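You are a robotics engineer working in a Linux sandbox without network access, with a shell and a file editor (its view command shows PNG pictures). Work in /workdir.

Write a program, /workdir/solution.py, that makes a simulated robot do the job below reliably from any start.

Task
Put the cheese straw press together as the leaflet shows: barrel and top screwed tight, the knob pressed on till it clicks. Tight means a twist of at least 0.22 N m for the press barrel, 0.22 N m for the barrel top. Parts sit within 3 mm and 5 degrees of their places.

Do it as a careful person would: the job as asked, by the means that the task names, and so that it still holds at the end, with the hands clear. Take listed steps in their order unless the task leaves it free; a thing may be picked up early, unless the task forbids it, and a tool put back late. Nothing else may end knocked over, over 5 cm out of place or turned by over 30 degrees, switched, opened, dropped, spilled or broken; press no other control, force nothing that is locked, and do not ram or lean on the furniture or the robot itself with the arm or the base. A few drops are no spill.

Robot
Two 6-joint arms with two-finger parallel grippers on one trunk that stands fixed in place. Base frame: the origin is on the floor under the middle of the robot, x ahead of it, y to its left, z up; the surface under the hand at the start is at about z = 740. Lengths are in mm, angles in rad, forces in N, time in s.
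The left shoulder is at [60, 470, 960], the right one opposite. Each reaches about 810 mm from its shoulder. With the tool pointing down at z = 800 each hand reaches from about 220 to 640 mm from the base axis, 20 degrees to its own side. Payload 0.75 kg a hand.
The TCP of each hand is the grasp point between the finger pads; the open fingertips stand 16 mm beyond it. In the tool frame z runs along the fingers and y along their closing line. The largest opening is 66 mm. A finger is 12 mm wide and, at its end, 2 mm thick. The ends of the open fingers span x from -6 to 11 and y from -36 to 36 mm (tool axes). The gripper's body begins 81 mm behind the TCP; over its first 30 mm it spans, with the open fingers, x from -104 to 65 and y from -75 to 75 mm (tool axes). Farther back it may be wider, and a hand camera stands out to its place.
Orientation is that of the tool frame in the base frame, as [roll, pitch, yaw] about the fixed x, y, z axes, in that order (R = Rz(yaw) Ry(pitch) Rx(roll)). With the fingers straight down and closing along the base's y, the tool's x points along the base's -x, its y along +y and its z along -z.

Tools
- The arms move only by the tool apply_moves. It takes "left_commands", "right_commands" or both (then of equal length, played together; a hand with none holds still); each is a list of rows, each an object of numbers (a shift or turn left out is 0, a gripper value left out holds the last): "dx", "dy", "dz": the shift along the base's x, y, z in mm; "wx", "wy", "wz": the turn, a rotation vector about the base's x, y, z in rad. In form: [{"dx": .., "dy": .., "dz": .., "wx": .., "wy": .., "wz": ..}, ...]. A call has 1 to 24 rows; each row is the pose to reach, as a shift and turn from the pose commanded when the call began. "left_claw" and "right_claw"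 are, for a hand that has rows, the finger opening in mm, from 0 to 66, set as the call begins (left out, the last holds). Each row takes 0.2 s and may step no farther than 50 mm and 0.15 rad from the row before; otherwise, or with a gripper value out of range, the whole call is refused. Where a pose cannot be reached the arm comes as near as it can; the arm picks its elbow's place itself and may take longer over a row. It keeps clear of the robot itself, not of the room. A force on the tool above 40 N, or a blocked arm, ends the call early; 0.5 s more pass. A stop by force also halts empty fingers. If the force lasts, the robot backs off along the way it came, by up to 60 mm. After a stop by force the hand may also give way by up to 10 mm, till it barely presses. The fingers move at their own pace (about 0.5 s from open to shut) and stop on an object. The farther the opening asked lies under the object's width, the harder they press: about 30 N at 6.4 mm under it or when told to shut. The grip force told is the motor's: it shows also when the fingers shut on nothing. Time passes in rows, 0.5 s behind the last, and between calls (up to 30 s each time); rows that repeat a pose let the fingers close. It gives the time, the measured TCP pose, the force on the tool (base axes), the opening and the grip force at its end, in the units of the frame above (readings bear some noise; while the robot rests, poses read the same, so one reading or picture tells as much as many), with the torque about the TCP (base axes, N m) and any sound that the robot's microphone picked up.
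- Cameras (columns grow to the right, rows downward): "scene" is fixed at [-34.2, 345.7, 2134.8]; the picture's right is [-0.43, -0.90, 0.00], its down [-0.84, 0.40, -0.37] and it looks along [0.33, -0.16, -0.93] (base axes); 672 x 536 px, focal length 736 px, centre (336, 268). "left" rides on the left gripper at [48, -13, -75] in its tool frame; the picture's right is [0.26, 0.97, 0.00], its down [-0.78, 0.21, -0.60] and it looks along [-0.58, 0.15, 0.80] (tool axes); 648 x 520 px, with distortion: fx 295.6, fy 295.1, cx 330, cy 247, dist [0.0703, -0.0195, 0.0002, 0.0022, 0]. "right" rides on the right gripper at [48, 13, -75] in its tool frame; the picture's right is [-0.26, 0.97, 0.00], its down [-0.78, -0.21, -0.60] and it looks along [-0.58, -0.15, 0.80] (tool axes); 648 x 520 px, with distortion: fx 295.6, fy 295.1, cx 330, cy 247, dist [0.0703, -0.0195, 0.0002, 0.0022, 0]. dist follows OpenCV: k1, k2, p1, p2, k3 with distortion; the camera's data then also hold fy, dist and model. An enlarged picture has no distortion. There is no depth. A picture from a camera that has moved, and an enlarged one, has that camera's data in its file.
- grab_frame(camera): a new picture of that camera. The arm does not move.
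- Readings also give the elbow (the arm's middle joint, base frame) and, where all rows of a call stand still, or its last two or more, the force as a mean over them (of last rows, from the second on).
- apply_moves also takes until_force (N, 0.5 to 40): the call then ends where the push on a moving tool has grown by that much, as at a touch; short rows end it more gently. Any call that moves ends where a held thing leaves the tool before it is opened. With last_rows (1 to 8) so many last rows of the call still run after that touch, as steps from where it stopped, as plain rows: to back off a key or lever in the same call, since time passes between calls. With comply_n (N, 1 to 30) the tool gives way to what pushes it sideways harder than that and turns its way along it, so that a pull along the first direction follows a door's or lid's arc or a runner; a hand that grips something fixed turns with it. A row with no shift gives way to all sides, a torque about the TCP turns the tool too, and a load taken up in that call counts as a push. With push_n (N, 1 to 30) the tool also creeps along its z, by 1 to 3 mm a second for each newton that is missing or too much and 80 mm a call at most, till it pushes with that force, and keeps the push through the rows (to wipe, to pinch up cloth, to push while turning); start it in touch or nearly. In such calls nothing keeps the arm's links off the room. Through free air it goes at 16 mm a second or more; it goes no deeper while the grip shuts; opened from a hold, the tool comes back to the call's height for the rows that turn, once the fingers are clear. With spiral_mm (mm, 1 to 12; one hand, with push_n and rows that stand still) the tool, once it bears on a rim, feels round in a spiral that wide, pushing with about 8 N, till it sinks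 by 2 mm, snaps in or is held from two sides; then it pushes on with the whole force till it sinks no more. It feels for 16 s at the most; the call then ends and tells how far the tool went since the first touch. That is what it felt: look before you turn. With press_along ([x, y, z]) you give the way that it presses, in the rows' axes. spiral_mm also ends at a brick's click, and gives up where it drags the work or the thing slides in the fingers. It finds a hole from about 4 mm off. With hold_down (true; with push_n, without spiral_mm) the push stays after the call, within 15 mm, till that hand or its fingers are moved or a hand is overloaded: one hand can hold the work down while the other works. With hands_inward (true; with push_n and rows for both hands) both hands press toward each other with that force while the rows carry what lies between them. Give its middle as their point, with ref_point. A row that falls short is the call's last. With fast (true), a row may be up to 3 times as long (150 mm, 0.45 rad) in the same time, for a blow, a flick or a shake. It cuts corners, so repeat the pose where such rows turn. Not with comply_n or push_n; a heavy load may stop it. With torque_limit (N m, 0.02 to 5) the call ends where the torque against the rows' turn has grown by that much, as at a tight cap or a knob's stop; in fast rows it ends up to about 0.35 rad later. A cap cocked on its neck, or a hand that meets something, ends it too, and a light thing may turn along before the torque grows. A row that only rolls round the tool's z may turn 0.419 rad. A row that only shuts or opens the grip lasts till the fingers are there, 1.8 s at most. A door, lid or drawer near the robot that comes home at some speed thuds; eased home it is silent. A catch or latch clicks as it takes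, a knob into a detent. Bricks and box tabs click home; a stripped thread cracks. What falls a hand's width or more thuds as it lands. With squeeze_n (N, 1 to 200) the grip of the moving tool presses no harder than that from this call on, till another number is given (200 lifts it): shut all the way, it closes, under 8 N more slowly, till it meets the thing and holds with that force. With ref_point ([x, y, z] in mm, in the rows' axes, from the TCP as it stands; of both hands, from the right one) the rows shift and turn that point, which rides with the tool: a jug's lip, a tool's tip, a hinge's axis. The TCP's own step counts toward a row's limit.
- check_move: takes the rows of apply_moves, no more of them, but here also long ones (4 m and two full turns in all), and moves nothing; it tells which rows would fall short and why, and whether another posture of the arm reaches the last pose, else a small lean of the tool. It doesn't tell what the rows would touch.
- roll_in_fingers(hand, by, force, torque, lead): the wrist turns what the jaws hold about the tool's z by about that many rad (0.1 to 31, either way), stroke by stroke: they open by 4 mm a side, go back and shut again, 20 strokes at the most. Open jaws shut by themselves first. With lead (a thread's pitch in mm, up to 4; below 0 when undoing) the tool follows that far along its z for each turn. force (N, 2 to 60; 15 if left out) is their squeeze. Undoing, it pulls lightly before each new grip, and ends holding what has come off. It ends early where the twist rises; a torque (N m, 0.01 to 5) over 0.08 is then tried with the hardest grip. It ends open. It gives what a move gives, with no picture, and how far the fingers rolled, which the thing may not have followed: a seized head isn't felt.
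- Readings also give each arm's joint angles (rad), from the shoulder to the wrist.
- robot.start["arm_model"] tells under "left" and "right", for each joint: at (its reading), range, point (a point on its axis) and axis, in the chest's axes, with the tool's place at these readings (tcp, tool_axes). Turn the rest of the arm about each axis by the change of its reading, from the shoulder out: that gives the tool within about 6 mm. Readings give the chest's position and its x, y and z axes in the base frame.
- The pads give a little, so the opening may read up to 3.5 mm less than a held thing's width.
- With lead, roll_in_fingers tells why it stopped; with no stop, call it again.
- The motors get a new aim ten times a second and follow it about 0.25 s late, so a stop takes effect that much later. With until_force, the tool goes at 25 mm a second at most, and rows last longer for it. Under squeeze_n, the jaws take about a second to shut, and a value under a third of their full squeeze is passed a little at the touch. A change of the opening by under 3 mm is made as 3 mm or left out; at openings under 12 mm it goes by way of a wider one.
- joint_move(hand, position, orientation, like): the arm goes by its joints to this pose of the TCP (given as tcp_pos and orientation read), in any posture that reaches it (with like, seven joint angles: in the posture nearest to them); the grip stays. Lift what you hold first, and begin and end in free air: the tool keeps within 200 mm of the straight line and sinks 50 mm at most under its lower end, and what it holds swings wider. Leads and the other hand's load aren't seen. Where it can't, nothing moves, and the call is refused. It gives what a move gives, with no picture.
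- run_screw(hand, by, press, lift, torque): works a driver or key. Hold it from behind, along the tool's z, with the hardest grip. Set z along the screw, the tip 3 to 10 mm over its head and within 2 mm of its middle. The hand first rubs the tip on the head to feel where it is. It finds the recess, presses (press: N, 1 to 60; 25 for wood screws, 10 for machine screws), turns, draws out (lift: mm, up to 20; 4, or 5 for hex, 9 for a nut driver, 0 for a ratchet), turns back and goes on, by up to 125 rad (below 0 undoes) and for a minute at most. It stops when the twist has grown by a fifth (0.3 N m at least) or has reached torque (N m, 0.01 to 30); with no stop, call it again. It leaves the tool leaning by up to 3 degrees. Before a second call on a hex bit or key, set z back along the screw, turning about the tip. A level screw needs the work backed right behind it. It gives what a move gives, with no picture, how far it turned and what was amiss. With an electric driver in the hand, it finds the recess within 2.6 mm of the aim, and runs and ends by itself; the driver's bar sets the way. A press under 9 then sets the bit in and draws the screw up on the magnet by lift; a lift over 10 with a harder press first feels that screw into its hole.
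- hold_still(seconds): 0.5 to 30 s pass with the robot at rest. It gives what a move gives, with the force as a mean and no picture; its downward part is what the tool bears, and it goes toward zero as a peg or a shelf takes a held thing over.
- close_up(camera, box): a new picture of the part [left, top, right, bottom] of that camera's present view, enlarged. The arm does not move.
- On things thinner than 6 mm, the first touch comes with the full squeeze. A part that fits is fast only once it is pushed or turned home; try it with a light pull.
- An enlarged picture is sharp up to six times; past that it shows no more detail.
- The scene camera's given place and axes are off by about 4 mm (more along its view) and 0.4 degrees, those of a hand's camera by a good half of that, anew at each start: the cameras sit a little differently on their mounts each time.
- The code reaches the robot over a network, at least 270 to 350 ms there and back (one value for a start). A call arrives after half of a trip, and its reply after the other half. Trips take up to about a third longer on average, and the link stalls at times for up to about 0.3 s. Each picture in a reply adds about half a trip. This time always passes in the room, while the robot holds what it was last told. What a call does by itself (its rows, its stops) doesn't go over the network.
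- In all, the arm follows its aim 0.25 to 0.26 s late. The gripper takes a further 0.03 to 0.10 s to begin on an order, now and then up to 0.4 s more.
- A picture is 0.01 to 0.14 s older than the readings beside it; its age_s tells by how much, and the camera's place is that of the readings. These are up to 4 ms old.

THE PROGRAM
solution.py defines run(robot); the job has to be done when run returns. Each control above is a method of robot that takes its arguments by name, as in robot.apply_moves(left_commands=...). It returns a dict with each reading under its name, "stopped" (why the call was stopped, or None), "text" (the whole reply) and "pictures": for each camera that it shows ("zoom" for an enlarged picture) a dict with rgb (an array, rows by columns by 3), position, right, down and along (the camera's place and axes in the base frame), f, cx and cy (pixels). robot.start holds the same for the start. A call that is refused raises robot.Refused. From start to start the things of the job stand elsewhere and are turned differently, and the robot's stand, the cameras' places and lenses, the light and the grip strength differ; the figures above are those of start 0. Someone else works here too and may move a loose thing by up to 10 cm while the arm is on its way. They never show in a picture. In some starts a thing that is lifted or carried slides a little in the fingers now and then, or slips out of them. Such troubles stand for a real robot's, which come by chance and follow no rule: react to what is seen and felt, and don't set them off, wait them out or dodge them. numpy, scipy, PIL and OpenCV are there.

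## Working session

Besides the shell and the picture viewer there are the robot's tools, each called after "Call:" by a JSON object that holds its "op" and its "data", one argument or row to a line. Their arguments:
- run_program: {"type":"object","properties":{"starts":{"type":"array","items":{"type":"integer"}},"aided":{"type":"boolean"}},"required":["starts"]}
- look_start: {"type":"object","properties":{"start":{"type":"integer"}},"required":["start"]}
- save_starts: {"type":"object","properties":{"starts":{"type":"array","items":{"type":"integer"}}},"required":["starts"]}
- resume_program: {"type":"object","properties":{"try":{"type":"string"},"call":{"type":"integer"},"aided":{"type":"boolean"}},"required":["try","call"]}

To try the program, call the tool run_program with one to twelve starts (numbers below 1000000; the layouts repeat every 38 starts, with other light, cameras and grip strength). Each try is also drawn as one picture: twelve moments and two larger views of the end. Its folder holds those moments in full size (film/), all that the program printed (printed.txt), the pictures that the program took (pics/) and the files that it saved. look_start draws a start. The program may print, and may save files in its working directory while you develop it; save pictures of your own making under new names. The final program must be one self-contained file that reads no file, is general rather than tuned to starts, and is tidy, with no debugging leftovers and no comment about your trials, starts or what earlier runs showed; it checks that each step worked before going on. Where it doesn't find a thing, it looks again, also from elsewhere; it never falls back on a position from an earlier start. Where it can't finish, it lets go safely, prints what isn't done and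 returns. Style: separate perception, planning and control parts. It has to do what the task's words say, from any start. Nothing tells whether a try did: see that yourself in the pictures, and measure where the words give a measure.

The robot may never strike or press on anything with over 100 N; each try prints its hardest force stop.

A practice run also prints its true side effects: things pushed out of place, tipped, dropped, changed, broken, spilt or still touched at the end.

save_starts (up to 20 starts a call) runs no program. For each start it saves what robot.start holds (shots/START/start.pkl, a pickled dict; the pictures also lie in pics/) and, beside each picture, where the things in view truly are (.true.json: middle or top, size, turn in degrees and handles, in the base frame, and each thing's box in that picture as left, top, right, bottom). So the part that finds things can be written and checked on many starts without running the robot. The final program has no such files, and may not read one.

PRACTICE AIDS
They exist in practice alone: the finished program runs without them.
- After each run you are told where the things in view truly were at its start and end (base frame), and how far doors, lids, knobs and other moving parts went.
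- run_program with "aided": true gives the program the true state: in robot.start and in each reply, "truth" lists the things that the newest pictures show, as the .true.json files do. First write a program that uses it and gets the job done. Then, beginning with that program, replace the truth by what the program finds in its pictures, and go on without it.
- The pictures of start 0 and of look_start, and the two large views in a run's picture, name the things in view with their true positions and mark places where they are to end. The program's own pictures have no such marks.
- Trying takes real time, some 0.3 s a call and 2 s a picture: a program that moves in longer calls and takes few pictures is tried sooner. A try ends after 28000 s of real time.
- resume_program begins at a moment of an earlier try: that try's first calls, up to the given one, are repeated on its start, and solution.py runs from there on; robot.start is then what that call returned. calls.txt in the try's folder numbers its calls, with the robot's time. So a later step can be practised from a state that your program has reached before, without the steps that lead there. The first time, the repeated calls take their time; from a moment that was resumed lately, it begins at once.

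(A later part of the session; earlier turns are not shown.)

```bash
cd /workdir; ls -la . src dev runs shots | head -120
```

```text
.:
total 40
drwxr-xr-x  8 agent agent 4096 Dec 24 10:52 .
drwxr-xr-x 22 root  root  4096 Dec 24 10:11 ..
drwxr-xr-x  3 agent agent 4096 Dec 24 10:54 dev
drwxr-xr-x  2 agent agent 4096 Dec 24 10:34 pics
drwxr-xr-x 14 agent agent 4096 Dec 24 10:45 runs
drwxr-xr-x 22 agent agent 4096 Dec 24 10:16 shots
-rw-r--r--  1 agent agent 1214 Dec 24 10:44 solution.py
drwxr-xr-x  2 agent agent 4096 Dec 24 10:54 src
drwxr-xr-x  3 agent agent 4096 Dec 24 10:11 start0

dev:
total 1236
drwxr-xr-x 3 agent agent    4096 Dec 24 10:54 .
drwxr-xr-x 8 agent agent    4096 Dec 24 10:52 ..
drwxr-xr-x 2 agent agent    4096 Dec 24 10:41 __pycache__
-rw-r--r-- 1 agent agent 1218723 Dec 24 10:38 cal1.pkl
-rw-r--r-- 1 agent agent    3752 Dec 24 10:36 cal1.py
-rw-r--r-- 1 agent agent    2454 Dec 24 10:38 cal2.py
-rw-r--r-- 1 agent agent    1774 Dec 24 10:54 cal3.py
-rw-r--r-- 1 agent agent     635 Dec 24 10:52 chk.py
-rw-r--r-- 1 agent agent    1112 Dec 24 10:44 fr.py
-rw-r--r-- 1 agent agent    3718 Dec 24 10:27 lib0.py
-rw-r--r-- 1 agent agent     728 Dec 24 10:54 load.py
-rw-r--r-- 1 agent agent     570 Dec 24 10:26 sheet.py

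runs:
total 56
drwxr-xr-x 14 agent agent 4096 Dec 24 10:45 .
drwxr-xr-x  8 agent agent 4096 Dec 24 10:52 ..
drwxr-xr-x  4 agent agent 4096 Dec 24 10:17 002_start0
drwxr-xr-x  4 agent agent 4096 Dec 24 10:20 003_start0
drwxr-xr-x  4 agent agent 4096 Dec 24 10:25 004_start18
drwxr-xr-x  4 agent agent 4096 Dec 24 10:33 005_start0
drwxr-xr-x  4 agent agent 4096 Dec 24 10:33 005_start18
drwxr-xr-x  4 agent agent 4096 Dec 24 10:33 005_start5
drwxr-xr-x  4 agent agent 4096 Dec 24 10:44 006_start0
drwxr-xr-x  4 agent agent 4096 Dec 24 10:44 006_start18
drwxr-xr-x  4 agent agent 4096 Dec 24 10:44 006_start5
drwxr-xr-x  4 agent agent 4096 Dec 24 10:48 007_start0
drwxr-xr-x  4 agent agent 4096 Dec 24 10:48 007_start18
drwxr-xr-x  4 agent agent 4096 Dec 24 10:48 007_start5

shots:
total 88
drwxr-xr-x 22 agent agent 4096 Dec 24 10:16 .
drwxr-xr-x  8 agent agent 4096 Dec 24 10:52 ..
drwxr-xr-x  3 agent agent 4096 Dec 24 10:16 0
drwxr-xr-x  3 agent agent 4096 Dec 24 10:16 1
drwxr-xr-x  3 agent agent 4096 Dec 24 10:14 10
drwxr-xr-x  3 agent agent 4096 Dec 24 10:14 11
drwxr-xr-x  3 agent agent 4096 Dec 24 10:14 12
drwxr-xr-x  3 agent agent 4096 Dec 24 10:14 13
drwxr-xr-x  3 agent agent 4096 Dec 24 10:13 14
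drwxr-xr-x  3 agent agent 4096 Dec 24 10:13 15
drwxr-xr-x  3 agent agent 4096 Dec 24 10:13 16
drwxr-xr-x  3 agent agent 4096 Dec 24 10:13 17
drwxr-xr-x  3 agent agent 4096 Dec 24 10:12 18
drwxr-xr-x  3 agent agent 4096 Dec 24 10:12 19
drwxr-xr-x  3 agent agent 4096 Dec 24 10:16 2
drwxr-xr-x  3 agent agent 4096 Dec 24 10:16 3
drwxr-xr-x  3 agent agent 4096 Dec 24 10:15 4
drwxr-xr-x  3 agent agent 4096 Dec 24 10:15 5
drwxr-xr-x  3 agent agent 4096 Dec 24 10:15 6
drwxr-xr-x  3 agent agent 4096 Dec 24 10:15 7
drwxr-xr-x  3 agent agent 4096 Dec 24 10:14 8
drwxr-xr-x  3 agent agent 4096 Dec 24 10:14 9

src:
total 32
drwxr-xr-x 2 agent agent 4096 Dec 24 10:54 .
drwxr-xr-x 8 agent agent 4096 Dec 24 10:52 ..
-rw-r--r-- 1 agent agent 3624 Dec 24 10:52 00_geometry.py
-rw-r--r-- 1 agent agent 4321 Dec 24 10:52 10_kinematics.py
-rw-r--r-- 1 agent agent 2893 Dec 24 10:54 30_views.py
-rw-r--r-- 1 agent agent 7468 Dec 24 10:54 35_calibration.py
```

```bash
cd /workdir; cat src/00_geometry.py src/10_kinematics.py src/30_views.py src/35_calibration.py
```

```text
"""Assemble the cheese straw press with two arms.

The file has four parts: geometry and models, perception, planning and control, followed by the
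job itself.  Lengths are in mm, angles in rad, and poses are 4 x 4 matrices in the base frame.
"""
import itertools
import math

import cv2
import numpy as np
from scipy.optimize import least_squares
from scipy.spatial import ConvexHull

cv2.setNumThreads(1)

HANDS = ("left", "right")
UP = np.array([0.0, 0.0, 1.0])
TABLE_Z = 740.0


class Trouble(Exception):
    """A step did not work out; the message says what was seen or felt."""


# ======================================================================================
# Geometry
# ======================================================================================

def norm(v):
    return math.sqrt(float(np.dot(v, v)))


def unit(v):
    v = np.asarray(v, float)
    return v / max(norm(v), 1e-12)


def angle_between(a, b):
    return math.acos(min(1.0, max(-1.0, float(unit(a) @ unit(b)))))


def heading(azimuth):
    return np.array([math.cos(azimuth), math.sin(azimuth), 0.0])


def rotation(vector):
    return cv2.Rodrigues(np.asarray(vector, float))[0]


def rotation_vector(matrix):
    skew = 0.5 * np.array([matrix[2, 1] - matrix[1, 2], matrix[0, 2] - matrix[2, 0],
                           matrix[1, 0] - matrix[0, 1]])
    sine, cosine = norm(skew), 0.5 * (np.trace(matrix[:3, :3]) - 1.0)
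    if sine < 1e-4 and cosine < 0:
        return cv2.Rodrigues(np.ascontiguousarray(matrix[:3, :3]))[0].ravel()
    return skew * (math.atan2(sine, cosine) / sine if sine > 1e-9 else 1.0)


def rot_y(angle):
    c, s = math.cos(angle), math.sin(angle)
    return np.array([[c, 0.0, s], [0.0, 1.0, 0.0], [-s, 0.0, c]])


def rot_z(angle):
    c, s = math.cos(angle), math.sin(angle)
    return np.array([[c, -s, 0.0], [s, c, 0.0], [0.0, 0.0, 1.0]])


def turn_onto(a, b):
    """The smallest rotation that takes direction a to direction b."""
    axis = np.cross(a, b)
    if norm(axis) < 1e-9:
        axis = np.cross(a, [1.0, 0.0, 0.0] if abs(a[0]) < 0.9 else [0.0, 1.0, 0.0])
    return rotation(unit(axis) * angle_between(a, b))


def pose(position=(0.0, 0.0, 0.0), axes=None):
    result = np.eye(4)
    result[:3, 3] = position
    if axes is not None:
        result[:3, :3] = axes
    return result


def inverse(frame):
    return pose(-frame[:3, :3].T @ frame[:3, 3], frame[:3, :3].T)


def transform(frame, points):
    return np.asarray(points, float) @ frame[:3, :3].T + frame[:3, 3]


def shifted(frame, shift):
    return pose(frame[:3, 3] + shift, frame[:3, :3])


def nudge(step):
    """The pose given by three shifts and a rotation vector."""
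    return pose(step[:3], rotation(step[3:6]))


def difference(a, b):
    """Shift and rotation vector, in base axes, that lead from pose a to pose b."""
    return np.concatenate([b[:3, 3] - a[:3, 3], rotation_vector(b[:3, :3] @ a[:3, :3].T)])


def blend(a, b, share):
    step = difference(a, b) * share
    return pose(a[:3, 3] + step[:3], rotation(step[3:]) @ a[:3, :3])


def from_rpy(rpy):
    return rot_z(rpy[2]) @ rot_y(rpy[1]) @ rotation([rpy[0], 0.0, 0.0])


def to_rpy(axes):
    return [math.atan2(axes[2, 1], axes[2, 2]), math.asin(min(1.0, max(-1.0, -axes[2, 0]))),
            math.atan2(axes[1, 0], axes[0, 0])]


def orthonormal(axes):
    left, _, right = np.linalg.svd(np.asarray(axes, float))
    return left @ right


def tool_axes(azimuth, tilt=0.0, roll=0.0):
    """Fingers leaning from straight down towards the azimuth; at roll 0 the camera trails."""
    return rot_z(azimuth) @ rot_y(math.pi - tilt) @ rot_z(roll)


# ======================================================================================
# Models: the arms
# ======================================================================================

class Kinematics:
    """One arm, and the errors that lie between its motors' readings and its true joints."""

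    UPPER_ARM = np.array([59.55, 0.0, 300.0])
    FOREARM = 300.0
    HAND = 199.8
    REAL_JOINTS = [0, 1, 3, 4, 5, 6]

    def __init__(self, start, hand):
        model = start["arm_model"][hand]
        chest = np.round(start["chest position"], 0)
        self.shoulder = chest + model["point"][1]
        self.sense = float(np.sign(model["axis"][0][2]))
        self.low, self.high = np.array(model["range"])[self.REAL_JOINTS].T
        tool = pose(chest + model["tcp"], orthonormal(np.array(model["tool_axes"]).T))
        self.read_mount = inverse(tool) @ picture_pose(start["pictures"][hand])
        self.set_errors(np.zeros(14))

    def set_errors(self, errors):
        """Six joint offsets, the sag of shoulder and elbow, and the camera's place on its mount."""
        self.offset, self.sag = errors[:6], errors[6:8]
        self.mount = self.read_mount @ nudge(errors[8:14])

    def error_at(self, q):
        fore = math.sin(q[1] + q[2])
        upper = math.sin(q[1] + 0.2)
        return self.offset + [0.0, self.sag[0] * (upper + 0.6 * fore - 1.2),
                              self.sag[1] * (fore - 0.9), 0.0, 0.0, 0.0]

    def true_joints(self, read):
        return read + self.error_at(read)

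    def read_joints(self, true):
        return true - self.error_at(true - self.offset)

    def chain(self, q):
        """The six joint axes, the elbow, the wrist and the tool's pose."""
        waist = rot_z(self.sense * q[0])
        upper = waist @ rot_y(q[1])
        fore = upper @ rot_y(q[2])
        rolled = fore @ rot_z(self.sense * q[3])
        tool = rolled @ rot_y(q[4]) @ rot_z(self.sense * q[5])
        elbow = self.shoulder + upper @ self.UPPER_ARM
        wrist = elbow + fore[:, 2] * self.FOREARM
        axes = np.array([self.sense * UP, waist[:, 1], waist[:, 1], self.sense * fore[:, 2],
                         rolled[:, 1], self.sense * tool[:, 2]])
        return axes, elbow, wrist, pose(wrist + tool[:, 2] * self.HAND, tool)

    def forward(self, q):
        return self.chain(q)[3]

    def jacobian(self, q, point=None):
        axes, elbow, wrist, tool = self.chain(q)
        point = tool[:3, 3] if point is None else point
        pivots = np.array([self.shoulder, self.shoulder, elbow, wrist, wrist, wrist])
        return np.vstack([np.cross(axes, point - pivots).T, axes.T])

    def solve(self, tool, near=None):
        """Joints for a pose with the elbow up, whatever their ranges; None if it is too far."""
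        reach = tool[:3, 3] - tool[:3, 2] * self.HAND - self.shoulder
        upper, span = norm(self.UPPER_ARM), norm(reach)
        if not 20.0 < span < upper + self.FOREARM - 0.01:
            return None
        crank = math.atan2(self.UPPER_ARM[0], self.UPPER_ARM[2])
        waist = math.atan2(reach[1], reach[0])
        lift = (math.atan2(math.hypot(reach[0], reach[1]), reach[2]) - crank
                - math.acos((upper ** 2 + span ** 2 - self.FOREARM ** 2) / (2 * upper * span)))
        bend = math.pi + crank - math.acos(
            (upper ** 2 + self.FOREARM ** 2 - span ** 2) / (2 * upper * self.FOREARM))
        m = (rot_z(waist) @ rot_y(lift + bend)).T @ tool[:3, :3]
        side = -1.0 if near is not None and near[4] < 0 else 1.0
        q = np.array([self.sense * waist, lift, bend,
                      self.sense * math.atan2(side * m[1, 2], side * m[0, 2]),
                      side * math.acos(min(1.0, max(-1.0, m[2, 2]))),
                      self.sense * math.atan2(side * m[2, 1], -side * m[2, 0])])
        if near is not None:
            q[[3, 5]] += 2 * math.pi * np.round((near[[3, 5]] - q[[3, 5]]) / (2 * math.pi))
        return q

    def room(self, true):
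        """How far each joint is from the nearer end of its range."""
        read = self.read_joints(true)
        return np.minimum(read - self.low, self.high - read)


def picture_pose(picture):
    axes = np.stack([picture["right"], picture["down"], picture["along"]], axis=1)
    return pose(picture["position"], orthonormal(axes))


# ======================================================================================
# Perception: pictures
# ======================================================================================

class View:
    """An undistorted picture and the best known pose of the camera that took it."""

    def __init__(self, picture, camera, joints=None):
        self.rgb = np.asarray(picture["rgb"], np.uint8)
        self.size = np.array(self.rgb.shape[1::-1])
        self.focal = float(picture["f"])
        self.centre = np.array([picture["cx"], picture["cy"]]) - 0.5
        self.camera = camera
        self.joints = joints
        self.read_frame = picture_pose(picture)
        self.frame = self.read_frame
        self.tool = None
        self.screens = []
        self._shades = {}

    @property
    def eye(self):
        return self.frame[:3, 3]

    def project(self, points, frame=None):
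        frame = self.frame if frame is None else frame
        local = (np.asarray(points, float) - frame[:3, 3]) @ frame[:3, :3]
        depth = np.maximum(local[..., 2:], 1e-3)
        return local[..., :2] / depth * self.focal + self.centre

    def rays(self, pixels, frame=None):
        frame = self.frame if frame is None else frame
        flat = (np.asarray(pixels, float) - self.centre) / self.focal
        return flat @ frame[:3, :2].T + frame[:3, 2]

    def on_plane(self, pixels, origin, normal, frame=None):
        frame = self.frame if frame is None else frame
        rays = self.rays(pixels, frame)
        return frame[:3, 3] + rays * ((origin - frame[:3, 3]) @ normal / (rays @ normal))[..., None]

    def inside(self, pixels, border=0.0):
        return np.all((pixels >= border) & (pixels <= self.size - 1 - border), axis=-1)

    def scale_at(self, point):
        """Pixels per mm."""
        return self.focal / max(float((point - self.eye) @ self.frame[:3, 2]), 1.0)

    def shades(self, level=0):
        """The picture on a scale where a step counts alike in light and shade, halved level times."""
        if level not in self._shades:
            if level == 0:
                self._shades[0] = np.log(self.rgb.astype(np.float32) + 25.0)
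            else:
                self._shades[level] = cv2.pyrDown(self.shades(level - 1))
        return self._shades[level]


def sample(image, pixels, border=cv2.BORDER_REPLICATE):
    """The image's values at a two-dimensional array of pixel positions."""
    grid = np.ascontiguousarray(np.clip(pixels, -3e4, 3e4), np.float32)
    return cv2.remap(image, grid, None, cv2.INTER_LINEAR, borderMode=border)


def place_view(view, kin):
    """Correct a hand camera's read pose by the arm's known errors."""
    correction = kin.forward(kin.true_joints(view.joints)) @ inverse(kin.forward(view.joints))
    view.tool = correction @ view.read_frame @ inverse(kin.read_mount)
    view.frame = view.tool @ kin.mount


# ======================================================================================
# Perception: calibrating the arms and cameras on the leaflet's print
# ======================================================================================

LEAFLET_WIDTH, LEAFLET_LENGTH, LEAFLET_DEPTH = 420.0, 305.0, 195.0
LEAFLET_LEAN = 0.515
ARM_SPREAD = np.array([0.04] * 6 + [0.01] * 2 + [2.0] * 3 + [0.005] * 3)
SCENE_SPREAD = np.array([4.0, 4.0, 8.0, 0.007, 0.007, 0.007])
VIEW_SPREAD = np.array([0.25] * 3 + [0.0009] * 3)


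def leaflet_frame(x, y, yaw=0.0, lean=LEAFLET_LEAN):
    """Origin in the middle of the foot; x to the reader's right, y up the page, z to the reader."""
    back = heading(yaw)
    right, up = np.cross(back, UP), back * math.sin(lean) + UP * math.cos(lean)
    return pose([x, y, TABLE_Z], np.stack([right, up, np.cross(right, up)], axis=1))


def page_grid(sheet, left, right, bottom, top, step=1.0):
    u, v = np.meshgrid(np.arange(left, right, step), np.arange(top, bottom, -step))
    return transform(sheet, np.stack([u, v, np.zeros_like(u)], axis=-1))


def page_picture(view, grid):
    """The grey picture as it falls on the page, with its light evened out."""
    gray = cv2.cvtColor(view.rgb, cv2.COLOR_RGB2GRAY)
    gray = sample(gray, view.project(grid)).astype(np.float32)
    paper = cv2.GaussianBlur(cv2.dilate(gray, np.ones((15, 15), np.uint8)), (0, 0), 9)
    return np.clip(230.0 * gray / np.maximum(paper, 60.0), 0, 255).astype(np.uint8)


def guess_leaflet(view):
    """Where a page that faces the robot holds the most print in the scene picture."""
    best = (-1.0, None)
    for x in np.arange(560.0, 800.0, 30.0):
        grid = page_grid(leaflet_frame(x, 200.0), -750, 750, 0, LEAFLET_LENGTH, 2.0)
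        page = page_picture(view, grid).astype(np.float32)
        ink = (np.abs(page - cv2.GaussianBlur(page, (0, 0), 2)) > 12) & view.inside(view.project(grid))
        energy = np.convolve(ink.sum(axis=0), np.ones(int(LEAFLET_WIDTH / 2)), "same")
        if energy.max() > best[0]:
            best = (energy.max(), leaflet_frame(x, grid[0, int(energy.argmax()), 1]))
    return best[1]


def match_print(reference, views, sheet):
    """Corners of the print in the reference view, and where each other view shows them."""
    grid = page_grid(sheet, -330, 330, -70, LEAFLET_LENGTH + 70)
    sift, matcher = cv2.SIFT_create(1200), cv2.BFMatcher()
    master = page_picture(reference, grid)
    master_keys, master_marks = sift.detectAndCompute(master, None)
    corners = cv2.goodFeaturesToTrack(master, 260, 0.02, 11, blockSize=7).reshape(-1, 2)

    def to_pixels(view, spots):
        return view.project(sample(grid.astype(np.float32), spots[None])[0])

    matches = []
    for view in views:
        page = page_picture(view, grid)
        keys, marks = sift.detectAndCompute(page, None)
        if marks is None or len(keys) < 20:
            continue
        pairs = [a for a, b in matcher.knnMatch(master_marks, marks, 2) if a.distance < 0.8 * b.distance]
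        if len(pairs) < 15:
            continue
        warp, agree = cv2.findHomography(np.float32([master_keys[p.queryIdx].pt for p in pairs]),
                                         np.float32([keys[p.trainIdx].pt for p in pairs]), cv2.RANSAC, 3.0)
        if warp is None or agree.sum() < 15:
            continue
        aligned = cv2.warpPerspective(page, warp, page.shape[::-1], flags=cv2.INTER_LINEAR | cv2.WARP_INVERSE_MAP)
        moved, found, misfit = cv2.calcOpticalFlowPyrLK(
            cv2.GaussianBlur(master, (0, 0), 1.3), cv2.GaussianBlur(aligned, (0, 0), 1.0), corners, None,
            winSize=(19, 19), maxLevel=1)
        spots = cv2.perspectiveTransform(moved[None], warp)[0]
        pixels = to_pixels(view, spots)
        good = np.flatnonzero((found.ravel() > 0) & (misfit.ravel() < 16) & view.inside(pixels, 8)
                              & (np.linalg.norm(moved - corners, axis=1) < 6))
        if len(good) < 30:
            continue
        agree = cv2.findHomography(corners[good], moved[good], cv2.RANSAC, 1.0)[1].ravel() > 0
        if agree.sum() >= 25:
            matches.append((view, to_pixels(reference, corners[good[agree]]), pixels[good[agree]]))
    return matches


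def calibrate(reference, matches, kins, sheet):
    """Set the arms' errors so that all views agree on a flat page.

    Returns the scene camera's correction, the page's frame and the misfit that is left (pixels).
    """
    spread = np.concatenate([ARM_SPREAD, ARM_SPREAD, SCENE_SPREAD, [80.0, 0.3, 0.05]]
                            + [VIEW_SPREAD] * len(matches))
    errors_of = {"left": slice(0, 14), "right": slice(14, 28)}
    shared = 37

    def unpack(scaled):
        values = scaled * spread
        for hand in HANDS:
            kins[hand].set_errors(values[errors_of[hand]])
        page = leaflet_frame(sheet[0, 3] + values[34], sheet[1, 3], values[35], LEAFLET_LEAN + values[36])
        return nudge(values[28:34]), page, values[shared:].reshape(-1, 6)

    def misfits(scaled):
        scene_error, page, slack = unpack(scaled)
        result = []
        for (view, seen_first, seen), own in zip(matches, slack):
            place_view(view, kins[view.camera])
            spots = reference.on_plane(seen_first, page[:3, 3], page[:3, 2], reference.read_frame @ scene_error)
            result.append((view.project(spots, view.frame @ nudge(own)) - seen).ravel())
        return np.concatenate(result)

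    starts = np.cumsum([0] + [2 * len(m[2]) for m in matches])
    scaled = np.zeros(len(spread))
    for noise in (20.0, 5.0, 1.0, 0.4, 0.3, 0.3):
        misfit = misfits(scaled)
        jacobian = np.zeros((len(misfit), len(scaled)))
        for k in range(shared + 6):
            columns = [k] if k < shared else list(range(k, len(scaled), 6))
            probe = scaled.copy()
            probe[columns] += 1e-3
            change = (misfits(probe) - misfit) / 1e-3
            if k < shared:
                jacobian[:, k] = change
            else:
                for index, column in enumerate(columns):
                    jacobian[starts[index]:starts[index + 1], column] = change[starts[index]:starts[index + 1]]
        weight = 1.0 / (noise ** 2 + misfit ** 2 / 4.0)
        scaled -= np.linalg.solve(jacobian.T @ (jacobian * weight[:, None]) + np.eye(len(scaled)),
                                  jacobian.T @ (weight * misfit) + scaled)
    misfit = float(np.median(np.abs(misfits(scaled))))
    scene_error, page, slack = unpack(scaled)
    return scene_error, page, misfit, slack


def centre_leaflet(sheet, views):
    """Slide the page's frame sideways onto the pale band that the leaflet makes above the table."""
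    grid = page_grid(sheet, -450, 450, 10, 110, 2.0)
    votes, counts = np.zeros(grid.shape[1]), np.full(grid.shape[1], 1e-6)
    for view in views:
        pixels = view.project(grid)
        colour = sample(view.rgb, pixels).astype(np.float32) + 10.0
        seen = view.inside(pixels) & (colour.max(axis=2) > 80)
        if seen[:, 180:270].mean() < 0.3:
            continue
        blueness = np.log(colour[..., 2] / colour[..., 0])
        paper = np.percentile(blueness[:, 180:270][seen[:, 180:270]], 60)
        votes += (seen & (blueness > paper - 0.2)).sum(axis=0)
        counts += seen.sum(axis=0)
    score = np.convolve(votes / counts, np.ones(int(LEAFLET_WIDTH / 2)), "same")
    return shifted(sheet, sheet[:3, 0] * (2.0 * int(score.argmax()) - 450.0))
```

```bash
cd /workdir; cat dev/lib0.py dev/load.py dev/sheet.py dev/cal3.py; cat solution.py
```

```text
import numpy as np, pickle, json, time
from scipy.spatial.transform import Rotation as Rot
def Rx(a): c,s=np.cos(a),np.sin(a); return np.array([[1,0,0],[0,c,-s],[0,s,c]])
def Ry(a): c,s=np.cos(a),np.sin(a); return np.array([[c,0,s],[0,1,0],[-s,0,c]])
def Rz(a): c,s=np.cos(a),np.sin(a); return np.array([[c,-s,0],[s,c,0],[0,0,1]])
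def rv(v): return Rot.from_rotvec(v).as_matrix()
def lg(R): return Rot.from_matrix(R).as_rotvec()
def eul(e): return Rot.from_euler('xyz',e).as_matrix()
DOWN=np.diag([-1.,1,-1])
SH={'left':np.array([60,470,960.]),'right':np.array([60,-470,960.])}
def fk(hand,q):
    m=-1 if hand=='left' else 1
    R=Rz(m*q[0])@Ry(q[1]); e=SH[hand]+R@[60,0,300]
    R=R@Ry(q[2]); w=e+R@[0,0,300]
    R=R@Rz(m*q[3])@Ry(q[4])@Rz(m*q[5])
    return w+R@[0,0,199.8],R
def q6(r,hand):
    a=r[hand+'_joint angles']; return np.array(a[:2]+a[3:])
def tool(az,tilt=0,roll=0):
    return Rz(az)@Ry(np.pi-tilt)@Rz(roll)
class Arm:
    def __init__(s,robot,hand):
        s.robot=robot; s.hand=hand; s.r=robot.start
        s.p,s.R=s.pose()
    def pose(s):
        return np.array(s.r[s.hand+'_tcp_pos']),eul(s.r[s.hand+'_orientation'])
    def rows(s,poses,claw=None,**kw):
        for i in range(0,len(poses),24):
            ch=poses[i:i+24]
            rows=[dict(zip(('dx','dy','dz','wx','wy','wz'),map(float,[*(p-s.p),*lg(R@s.R.T)]))) for p,R in ch]
            a={s.hand+'_commands':rows}
            if claw is not None: a[s.hand+'_claw']=claw
            s.r=s.robot.apply_moves(**a,**kw)
            s.p,s.R=ch[-1]
            if s.r['stopped']:
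                print('STOP',s.r['stopped']); s.p,s.R=s.pose(); break
        return s.r
    def line(s,p,R=None,step=35,astep=0.12,hold=2,**kw):
        p=np.array(p,float); R=s.R if R is None else R
        w=lg(R@s.R.T)
        n=int(max(1,np.ceil(np.linalg.norm(p-s.p)/step),np.ceil(np.linalg.norm(w)/astep)))
        return s.rows([(s.p+(p-s.p)*k/n,rv(w*k/n)@s.R) for k in range(1,n+1)]+[(p,R)]*hold,**kw)
LOG=[]
def shot(robot,cam,box=None,tag='',arms=()):
    r=robot.grab_frame(camera=cam) if box is None else robot.close_up(camera=cam,box=[int(round(b)) for b in box])
    pic=r['pictures'][cam if box is None else 'zoom']
    LOG.append(dict(tag=tag,cam=cam,box=box,pic=pic,truth=r.get('truth'),read={a.hand:a.r for a in arms},cmd={a.hand:(a.p,a.R) for a in arms}))
    return pic
def save(): pickle.dump(LOG,open('log.pkl','wb'))
def proj(pic,P):
    d=np.asarray(P,float)-pic['position']
    z=d@pic['along']
    return np.stack([pic['cx']+pic['f']*(d@pic['right'])/z,pic['cy']+pic['f']*(d@pic['down'])/z],-1)
def truth(r): return {t['name']:t for t in r['truth']}
LO=np.array([-3.054,-1.815,0.035,-3.054,-1.832,-3.054]); HI=np.array([3.054,1.221,3.106,3.054,2.199,3.054])
def ik(hand,p,R,flip=False):
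    m=-1 if hand=='left' else 1
    w=np.asarray(p,float)-R[:,2]*199.8-SH[hand]
    az=np.arctan2(w[1],w[0]); r=np.hypot(w[0],w[1]); d=np.hypot(r,w[2]); a=np.hypot(60,300); b=300.
    if d>=a+b-1: return None
    al=np.arctan2(r,w[2])-np.arccos((a*a+d*d-b*b)/(2*a*d)); q2=al-np.arctan2(60,300)
    q3=np.pi-np.arccos((a*a+b*b-d*d)/(2*a*b))+np.arctan2(60,300)
    M=(Rz(az)@Ry(q2+q3)).T@R
    s=-1 if flip else 1
    q=np.array([m*az,q2,q3,m*np.arctan2(s*M[1,2],s*M[0,2]),s*np.arccos(np.clip(M[2,2],-1,1)),m*np.arctan2(s*M[2,1],-s*M[2,0])])
    return q if np.all(q>LO) and np.all(q<HI) else None
def jmove(A,q1,**kw):
    q0=ik(A.hand,A.p,A.R)
    if q0 is None: q0=q6(A.r,A.hand)
    n=1
    while True:
        P=[fk(A.hand,q0+(q1-q0)*k/n) for k in range(n+1)]
        if all(np.linalg.norm(P[k+1][0]-P[k][0])<40 and np.linalg.norm(lg(P[k+1][1]@P[k][1].T))<0.13 for k in range(n)): break
        n+=1
    return A.rows(P[1:]+[P[-1]]*3,**kw)
import sys,pickle,glob,time
sys.path.insert(0,'/workdir/dev')
for _f in sorted(glob.glob('/workdir/src/*.py')): exec(compile(open(_f).read(),_f,'exec'))
from sheet import sheet as mksheet
np.set_printoptions(precision=2,suppress=True,linewidth=200)
def undist(pic):
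    if 'dist' not in pic: return pic
    K=np.array([[pic['f'],0,pic['cx']-.5],[0,pic['fy'],pic['cy']-.5],[0,0,1]]); N=K.copy(); N[1,1]=N[0,0]
    p=dict(pic); p['rgb']=cv2.undistort(pic['rgb'],K,pic['dist'],None,N); return p
def oldview(l):
    h=l['cam']
    return View(undist(l['pic']),h,None if h=='scene' else np.array(l['read'][h][h+'_joint angles'])[Kinematics.REAL_JOINTS])
def startof(s): return pickle.load(open(f'/workdir/shots/{s}/start.pkl','rb'))
import numpy as np, cv2, pickle, sys
def sheet(ims,cols,path,labels=None,scale=1):
    ims=[cv2.resize(i,None,fx=scale,fy=scale,interpolation=cv2.INTER_AREA) if scale!=1 else i for i in ims]
    h=max(i.shape[0] for i in ims); w=max(i.shape[1] for i in ims)
    rows=(len(ims)+cols-1)//cols
    W=np.zeros((rows*h,cols*w,3),np.uint8)
    for k,i in enumerate(ims):
        y,x=(k//cols)*h,(k%cols)*w
        W[y:y+i.shape[0],x:x+i.shape[1]]=i
        if labels: cv2.putText(W,str(labels[k]),(x+4,y+16),0,0.55,(0,255,255),1,cv2.LINE_AA)
    cv2.imwrite(path,W[...,::-1])
from load import *
out={}
for st in (18,5,0):
    L=pickle.load(open(f'/workdir/runs/005_start{st}/log.pkl','rb')); S=startof(st)
    V=[oldview(l) for l in L]; kins={h:Kinematics(S,h) for h in HANDS}
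    t=time.time(); sh=guess_leaflet(V[0]); print(st,sh[:3,3],time.time()-t)
    t=time.time(); M=match_print(V[1],V[2:],sh); print(len(M),[len(m[2]) for m in M],time.time()-t)
    t=time.time(); se,page,mis,slack=calibrate(V[1],M,kins,sh); print('misfit',mis,'slack',slack.std(0)*[1,1,1,57,57,57],time.time()-t)
    for v in V[:2]: v.frame=v.read_frame@se
    page=centre_leaflet(page,[m[0] for m in M]+V[:1])
    print('scene',se[:3,3],np.degrees(rotation_vector(se)),'page',page[:3,3],np.degrees(np.arctan2(page[1,0],page[0,0])),np.degrees(np.arccos(page[2,1])),[ (t['centre'],t['yaw']) for l in L if l['truth'] for t in l['truth'] if t['name']=='leaflet'][0])
    full={}
    for h in HANDS:
        k=kins[h]; e=inverse(k.read_mount)@k.mount; full[h]=np.r_[k.offset,k.sag,e[:3,3],rotation_vector(e)]
        print(h,np.degrees(k.offset),np.degrees(k.sag),e[:3,3],np.degrees(rotation_vector(e)),k.mount[:3,3])
    out[st]=dict(full,scene=se,page=page)
    rng=np.random.default_rng(0)
    for rep in range(3):
        sub=[m for h in HANDS for m in [[m for m in M if m[0].camera==h][i] for i in rng.choice(25,8,replace=False)]]
        k2={h:Kinematics(S,h) for h in HANDS}; t=time.time(); calibrate(V[1],sub,k2,sh)
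        for h in HANDS:
            q=kins[h].solve(pose([430,150 if h=='left' else -150,780],tool_axes(0)))
            print('   ',h,difference(kins[h].forward(kins[h].true_joints(q)),k2[h].forward(k2[h].true_joints(q)))*[1,1,1,57,57,57],k2[h].mount[:3,3]-kins[h].mount[:3,3],round(time.time()-t,1))
pickle.dump(out,open('/workdir/dev/cal3.pkl','wb'))
import sys; sys.path.insert(0,'/workdir/dev')
from lib0 import *
from cal2 import chain
def run(robot):
    L=Arm(robot,'left'); Rr=Arm(robot,'right'); out=[]
    Rr.line([Rr.p[0],Rr.p[1],1080]); jmove(Rr,np.array([-0.3,-0.5,1.9,0,1.6,0]))
    L.line([L.p[0],L.p[1],1080])
    q0=ik('left',[420,300,1000],tool(-0.4,0.2,0.3)); jmove(L,q0)
    rng=np.random.default_rng(0)
    def go(q,n=1,hold=3,tag=''):
        qa=ik('left',L.p,L.R)
        r=L.rows([fk('left',qa+(q-qa)*k/n) for k in range(1,n+1)]+[fk('left',q)]*hold)
        out.append(dict(tag=tag,qc=q.copy(),r=r)); pickle.dump(out,open('log.pkl','wb'))
    q=q0.copy()
    for k in range(40):
        q=q0+rng.uniform(-1,1,6)*0.03; go(q,tag='big')
    for s in (1,-1,1):
        for k in range(14):
            q=q+s*0.003; go(q,tag='ramp')
    for k in range(6):
        r=robot.hold_still(seconds=2); out.append(dict(tag='hold',qc=q.copy(),r=r))
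    for k in range(10):
        q=q0+rng.uniform(-1,1,6)*0.03; go(q,hold=0,tag='pre')
        r=L.rows([fk('left',q+(-1)**i*np.array([.012,-.02,.02,.025,.025,.03])*(1-i/12)) for i in range(12)]+[fk('left',q)]*2)
        out.append(dict(tag='dither',qc=q.copy(),r=r))
    pickle.dump(out,open('log.pkl','wb'))
```

View /workdir/start0/pics/000_scene.png

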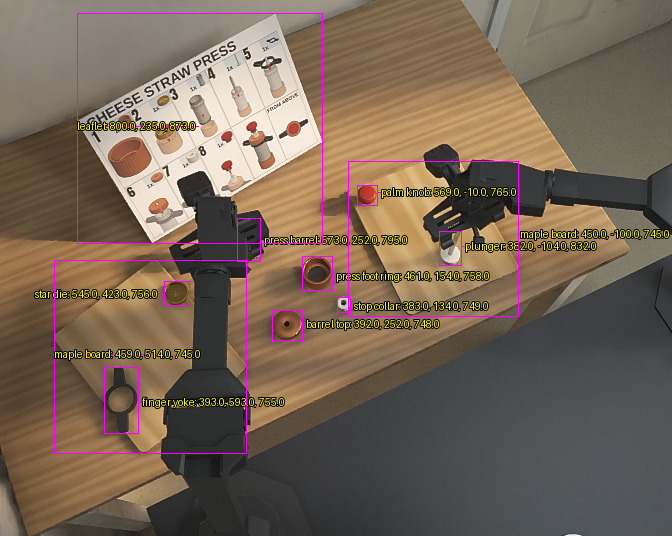

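View /workdir/start0/pics/000_left.png

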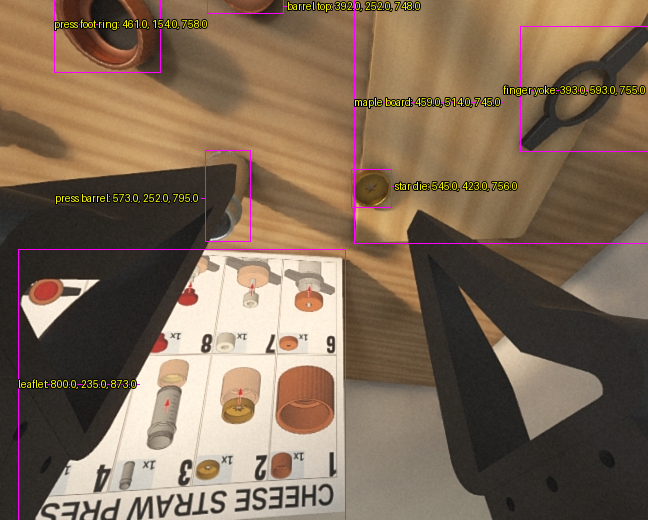

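```bash
cd /workdir; ls pics runs/004_start18 runs/004_start18/pics runs/002_start0 runs/003_start0/pics; cat shots/0/pics/*scene*.true.json | head -150
```

```text
pics:
a.png
b.png
c.png
d.png
leaf.png
scenes0.png
scenes1.png
tex.png

runs/002_start0:
calls.txt
film
film.png
pics
printed.txt
solution.py

runs/003_start0/pics:
000_left.json
000_left.png
000_right.json
000_right.png
000_scene.json
000_scene.png
004_left.json
004_left.png
006_zoom.json
006_zoom.png

runs/004_start18:
calls.txt
film
film.png
log.pkl
pics
printed.txt
solution.py

runs/004_start18/pics:
000_left.json
000_left.png
000_right.json
000_right.png
000_scene.json
000_scene.png
005_scene.json
005_scene.png
006_zoom.json
006_zoom.png
007_zoom.json
007_zoom.png
008_zoom.json
008_zoom.png
009_zoom.json
009_zoom.png
010_zoom.json
010_zoom.png
011_zoom.json
011_zoom.png
012_zoom.json
012_zoom.png
013_zoom.json
013_zoom.png
014_zoom.json
014_zoom.png
020_left.json
020_left.png
021_zoom.json
021_zoom.png
023_left.json
023_left.png
024_zoom.json
024_zoom.png
027_left.json
027_left.png
028_zoom.json
028_zoom.png
036_left.json
036_left.png
037_zoom.json
037_zoom.png
039_left.json
039_left.png
040_zoom.json
040_zoom.png
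043_left.json
043_left.png
044_zoom.json
044_zoom.png
052_right.json
052_right.png
053_zoom.json
053_zoom.png
055_right.json
055_right.png
056_zoom.json
056_zoom.png
059_right.json
059_right.png
060_zoom.json
060_zoom.png
068_left.json
068_left.png
069_zoom.json
069_zoom.png
071_left.json
071_left.png
072_zoom.json
072_zoom.png
075_left.json
075_left.png
076_zoom.json
076_zoom.png
084_left.json
084_left.png
085_zoom.json
085_zoom.png
087_left.json
087_left.png
089_zoom.json
089_zoom.png
091_left.json
091_left.png
092_zoom.json
092_zoom.png
100_left.json
100_left.png
102_zoom.json
102_zoom.png
104_left.json
104_left.png
105_zoom.json
105_zoom.png
107_left.json
107_left.png
108_zoom.json
108_zoom.png
116_left.json
116_left.png
117_zoom.json
117_zoom.png
119_left.json
119_left.png
120_zoom.json
120_zoom.png
123_left.json
123_left.png
124_zoom.json
124_zoom.png
131_right.json
131_right.png
132_zoom.json
132_zoom.png
134_right.json
134_right.png
136_zoom.json
136_zoom.png
138_right.json
138_right.png
139_zoom.json
139_zoom.png
{"time_s": 0.0, "things": [{"name": "press foot ring", "centre": [461.0, 154.0, 758.0], "size": [59.0, 59.0, 36.0], "yaw": -87.0, "tilt": 0, "foot_top_z": [740.0, 776.0], "box": [302, 256, 332, 290]}, {"name": "star die", "centre": [545.0, 423.0, 756.0], "size": [48.0, 48.0, 12.0], "yaw": -83.0, "tilt": 0, "foot_top_z": [750.0, 762.0], "box": [164, 281, 189, 305]}, {"name": "plunger", "centre": [382.0, -104.0, 832.0], "size": [40.0, 40.0, 164.0], "yaw": -62.0, "tilt": 0, "foot_top_z": [750.0, 914.0], "box": [439, 231, 461, 265]}, {"name": "finger yoke", "centre": [393.0, 593.0, 755.0], "size": [124.0, 60.0, 10.0], "yaw": 165.0, "tilt": 0, "foot_top_z": [750.0, 760.0], "box": [104, 367, 138, 433]}, {"name": "stop collar", "centre": [383.0, 134.0, 749.0],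 "size": [26.0, 25.0, 18.0], "yaw": -165.0, "tilt": 0, "foot_top_z": [740.0, 758.0], "box": [337, 297, 350, 312]}, {"name": "press barrel", "centre": [573.0, 252.0, 795.0], "size": [55.0, 55.0, 110.0], "yaw": -56.0, "tilt": 0, "foot_top_z": [740.0, 850.0], "box": [237, 218, 260, 261]}, {"name": "barrel top", "centre": [392.0, 252.0, 748.0], "size": [58.0, 58.0, 17.0], "yaw": 139.0, "tilt": 0, "foot_top_z": [740.0, 757.0], "box": [272, 310, 302, 341]}, {"name": "palm knob", "centre": [569.0, -10.0, 765.0], "size": [40.0, 40.0, 30.0], "yaw": -165.0, "tilt": 0, "foot_top_z": [750.0, 780.0], "box": [357, 185, 377, 205]}, {"name": "maple board", "centre": [450.0, -100.0, 745.0], "size": [250.0, 300.0, 10.0], "yaw": -92.0, "tilt": 0, "foot_top_z": [740.0, 750.0], "box": [348, 161, 518, 316]}, {"name": "maple board", "centre": [459.0, 514.0, 745.0], "size": [250.0, 300.0, 10.0], "yaw": -74.0, "tilt": 0, "foot_top_z": [740.0, 750.0], "box": [54, 260, 246, 453]}, {"name": "leaflet", "centre": [800.0, 235.0, 873.0], "size": [420.0, 193.0, 265.0], "yaw": -81.0, "tilt": 0, "foot_top_z": [740.0, 1005.0], "box": [77, 13, 322, 243]}]}
```

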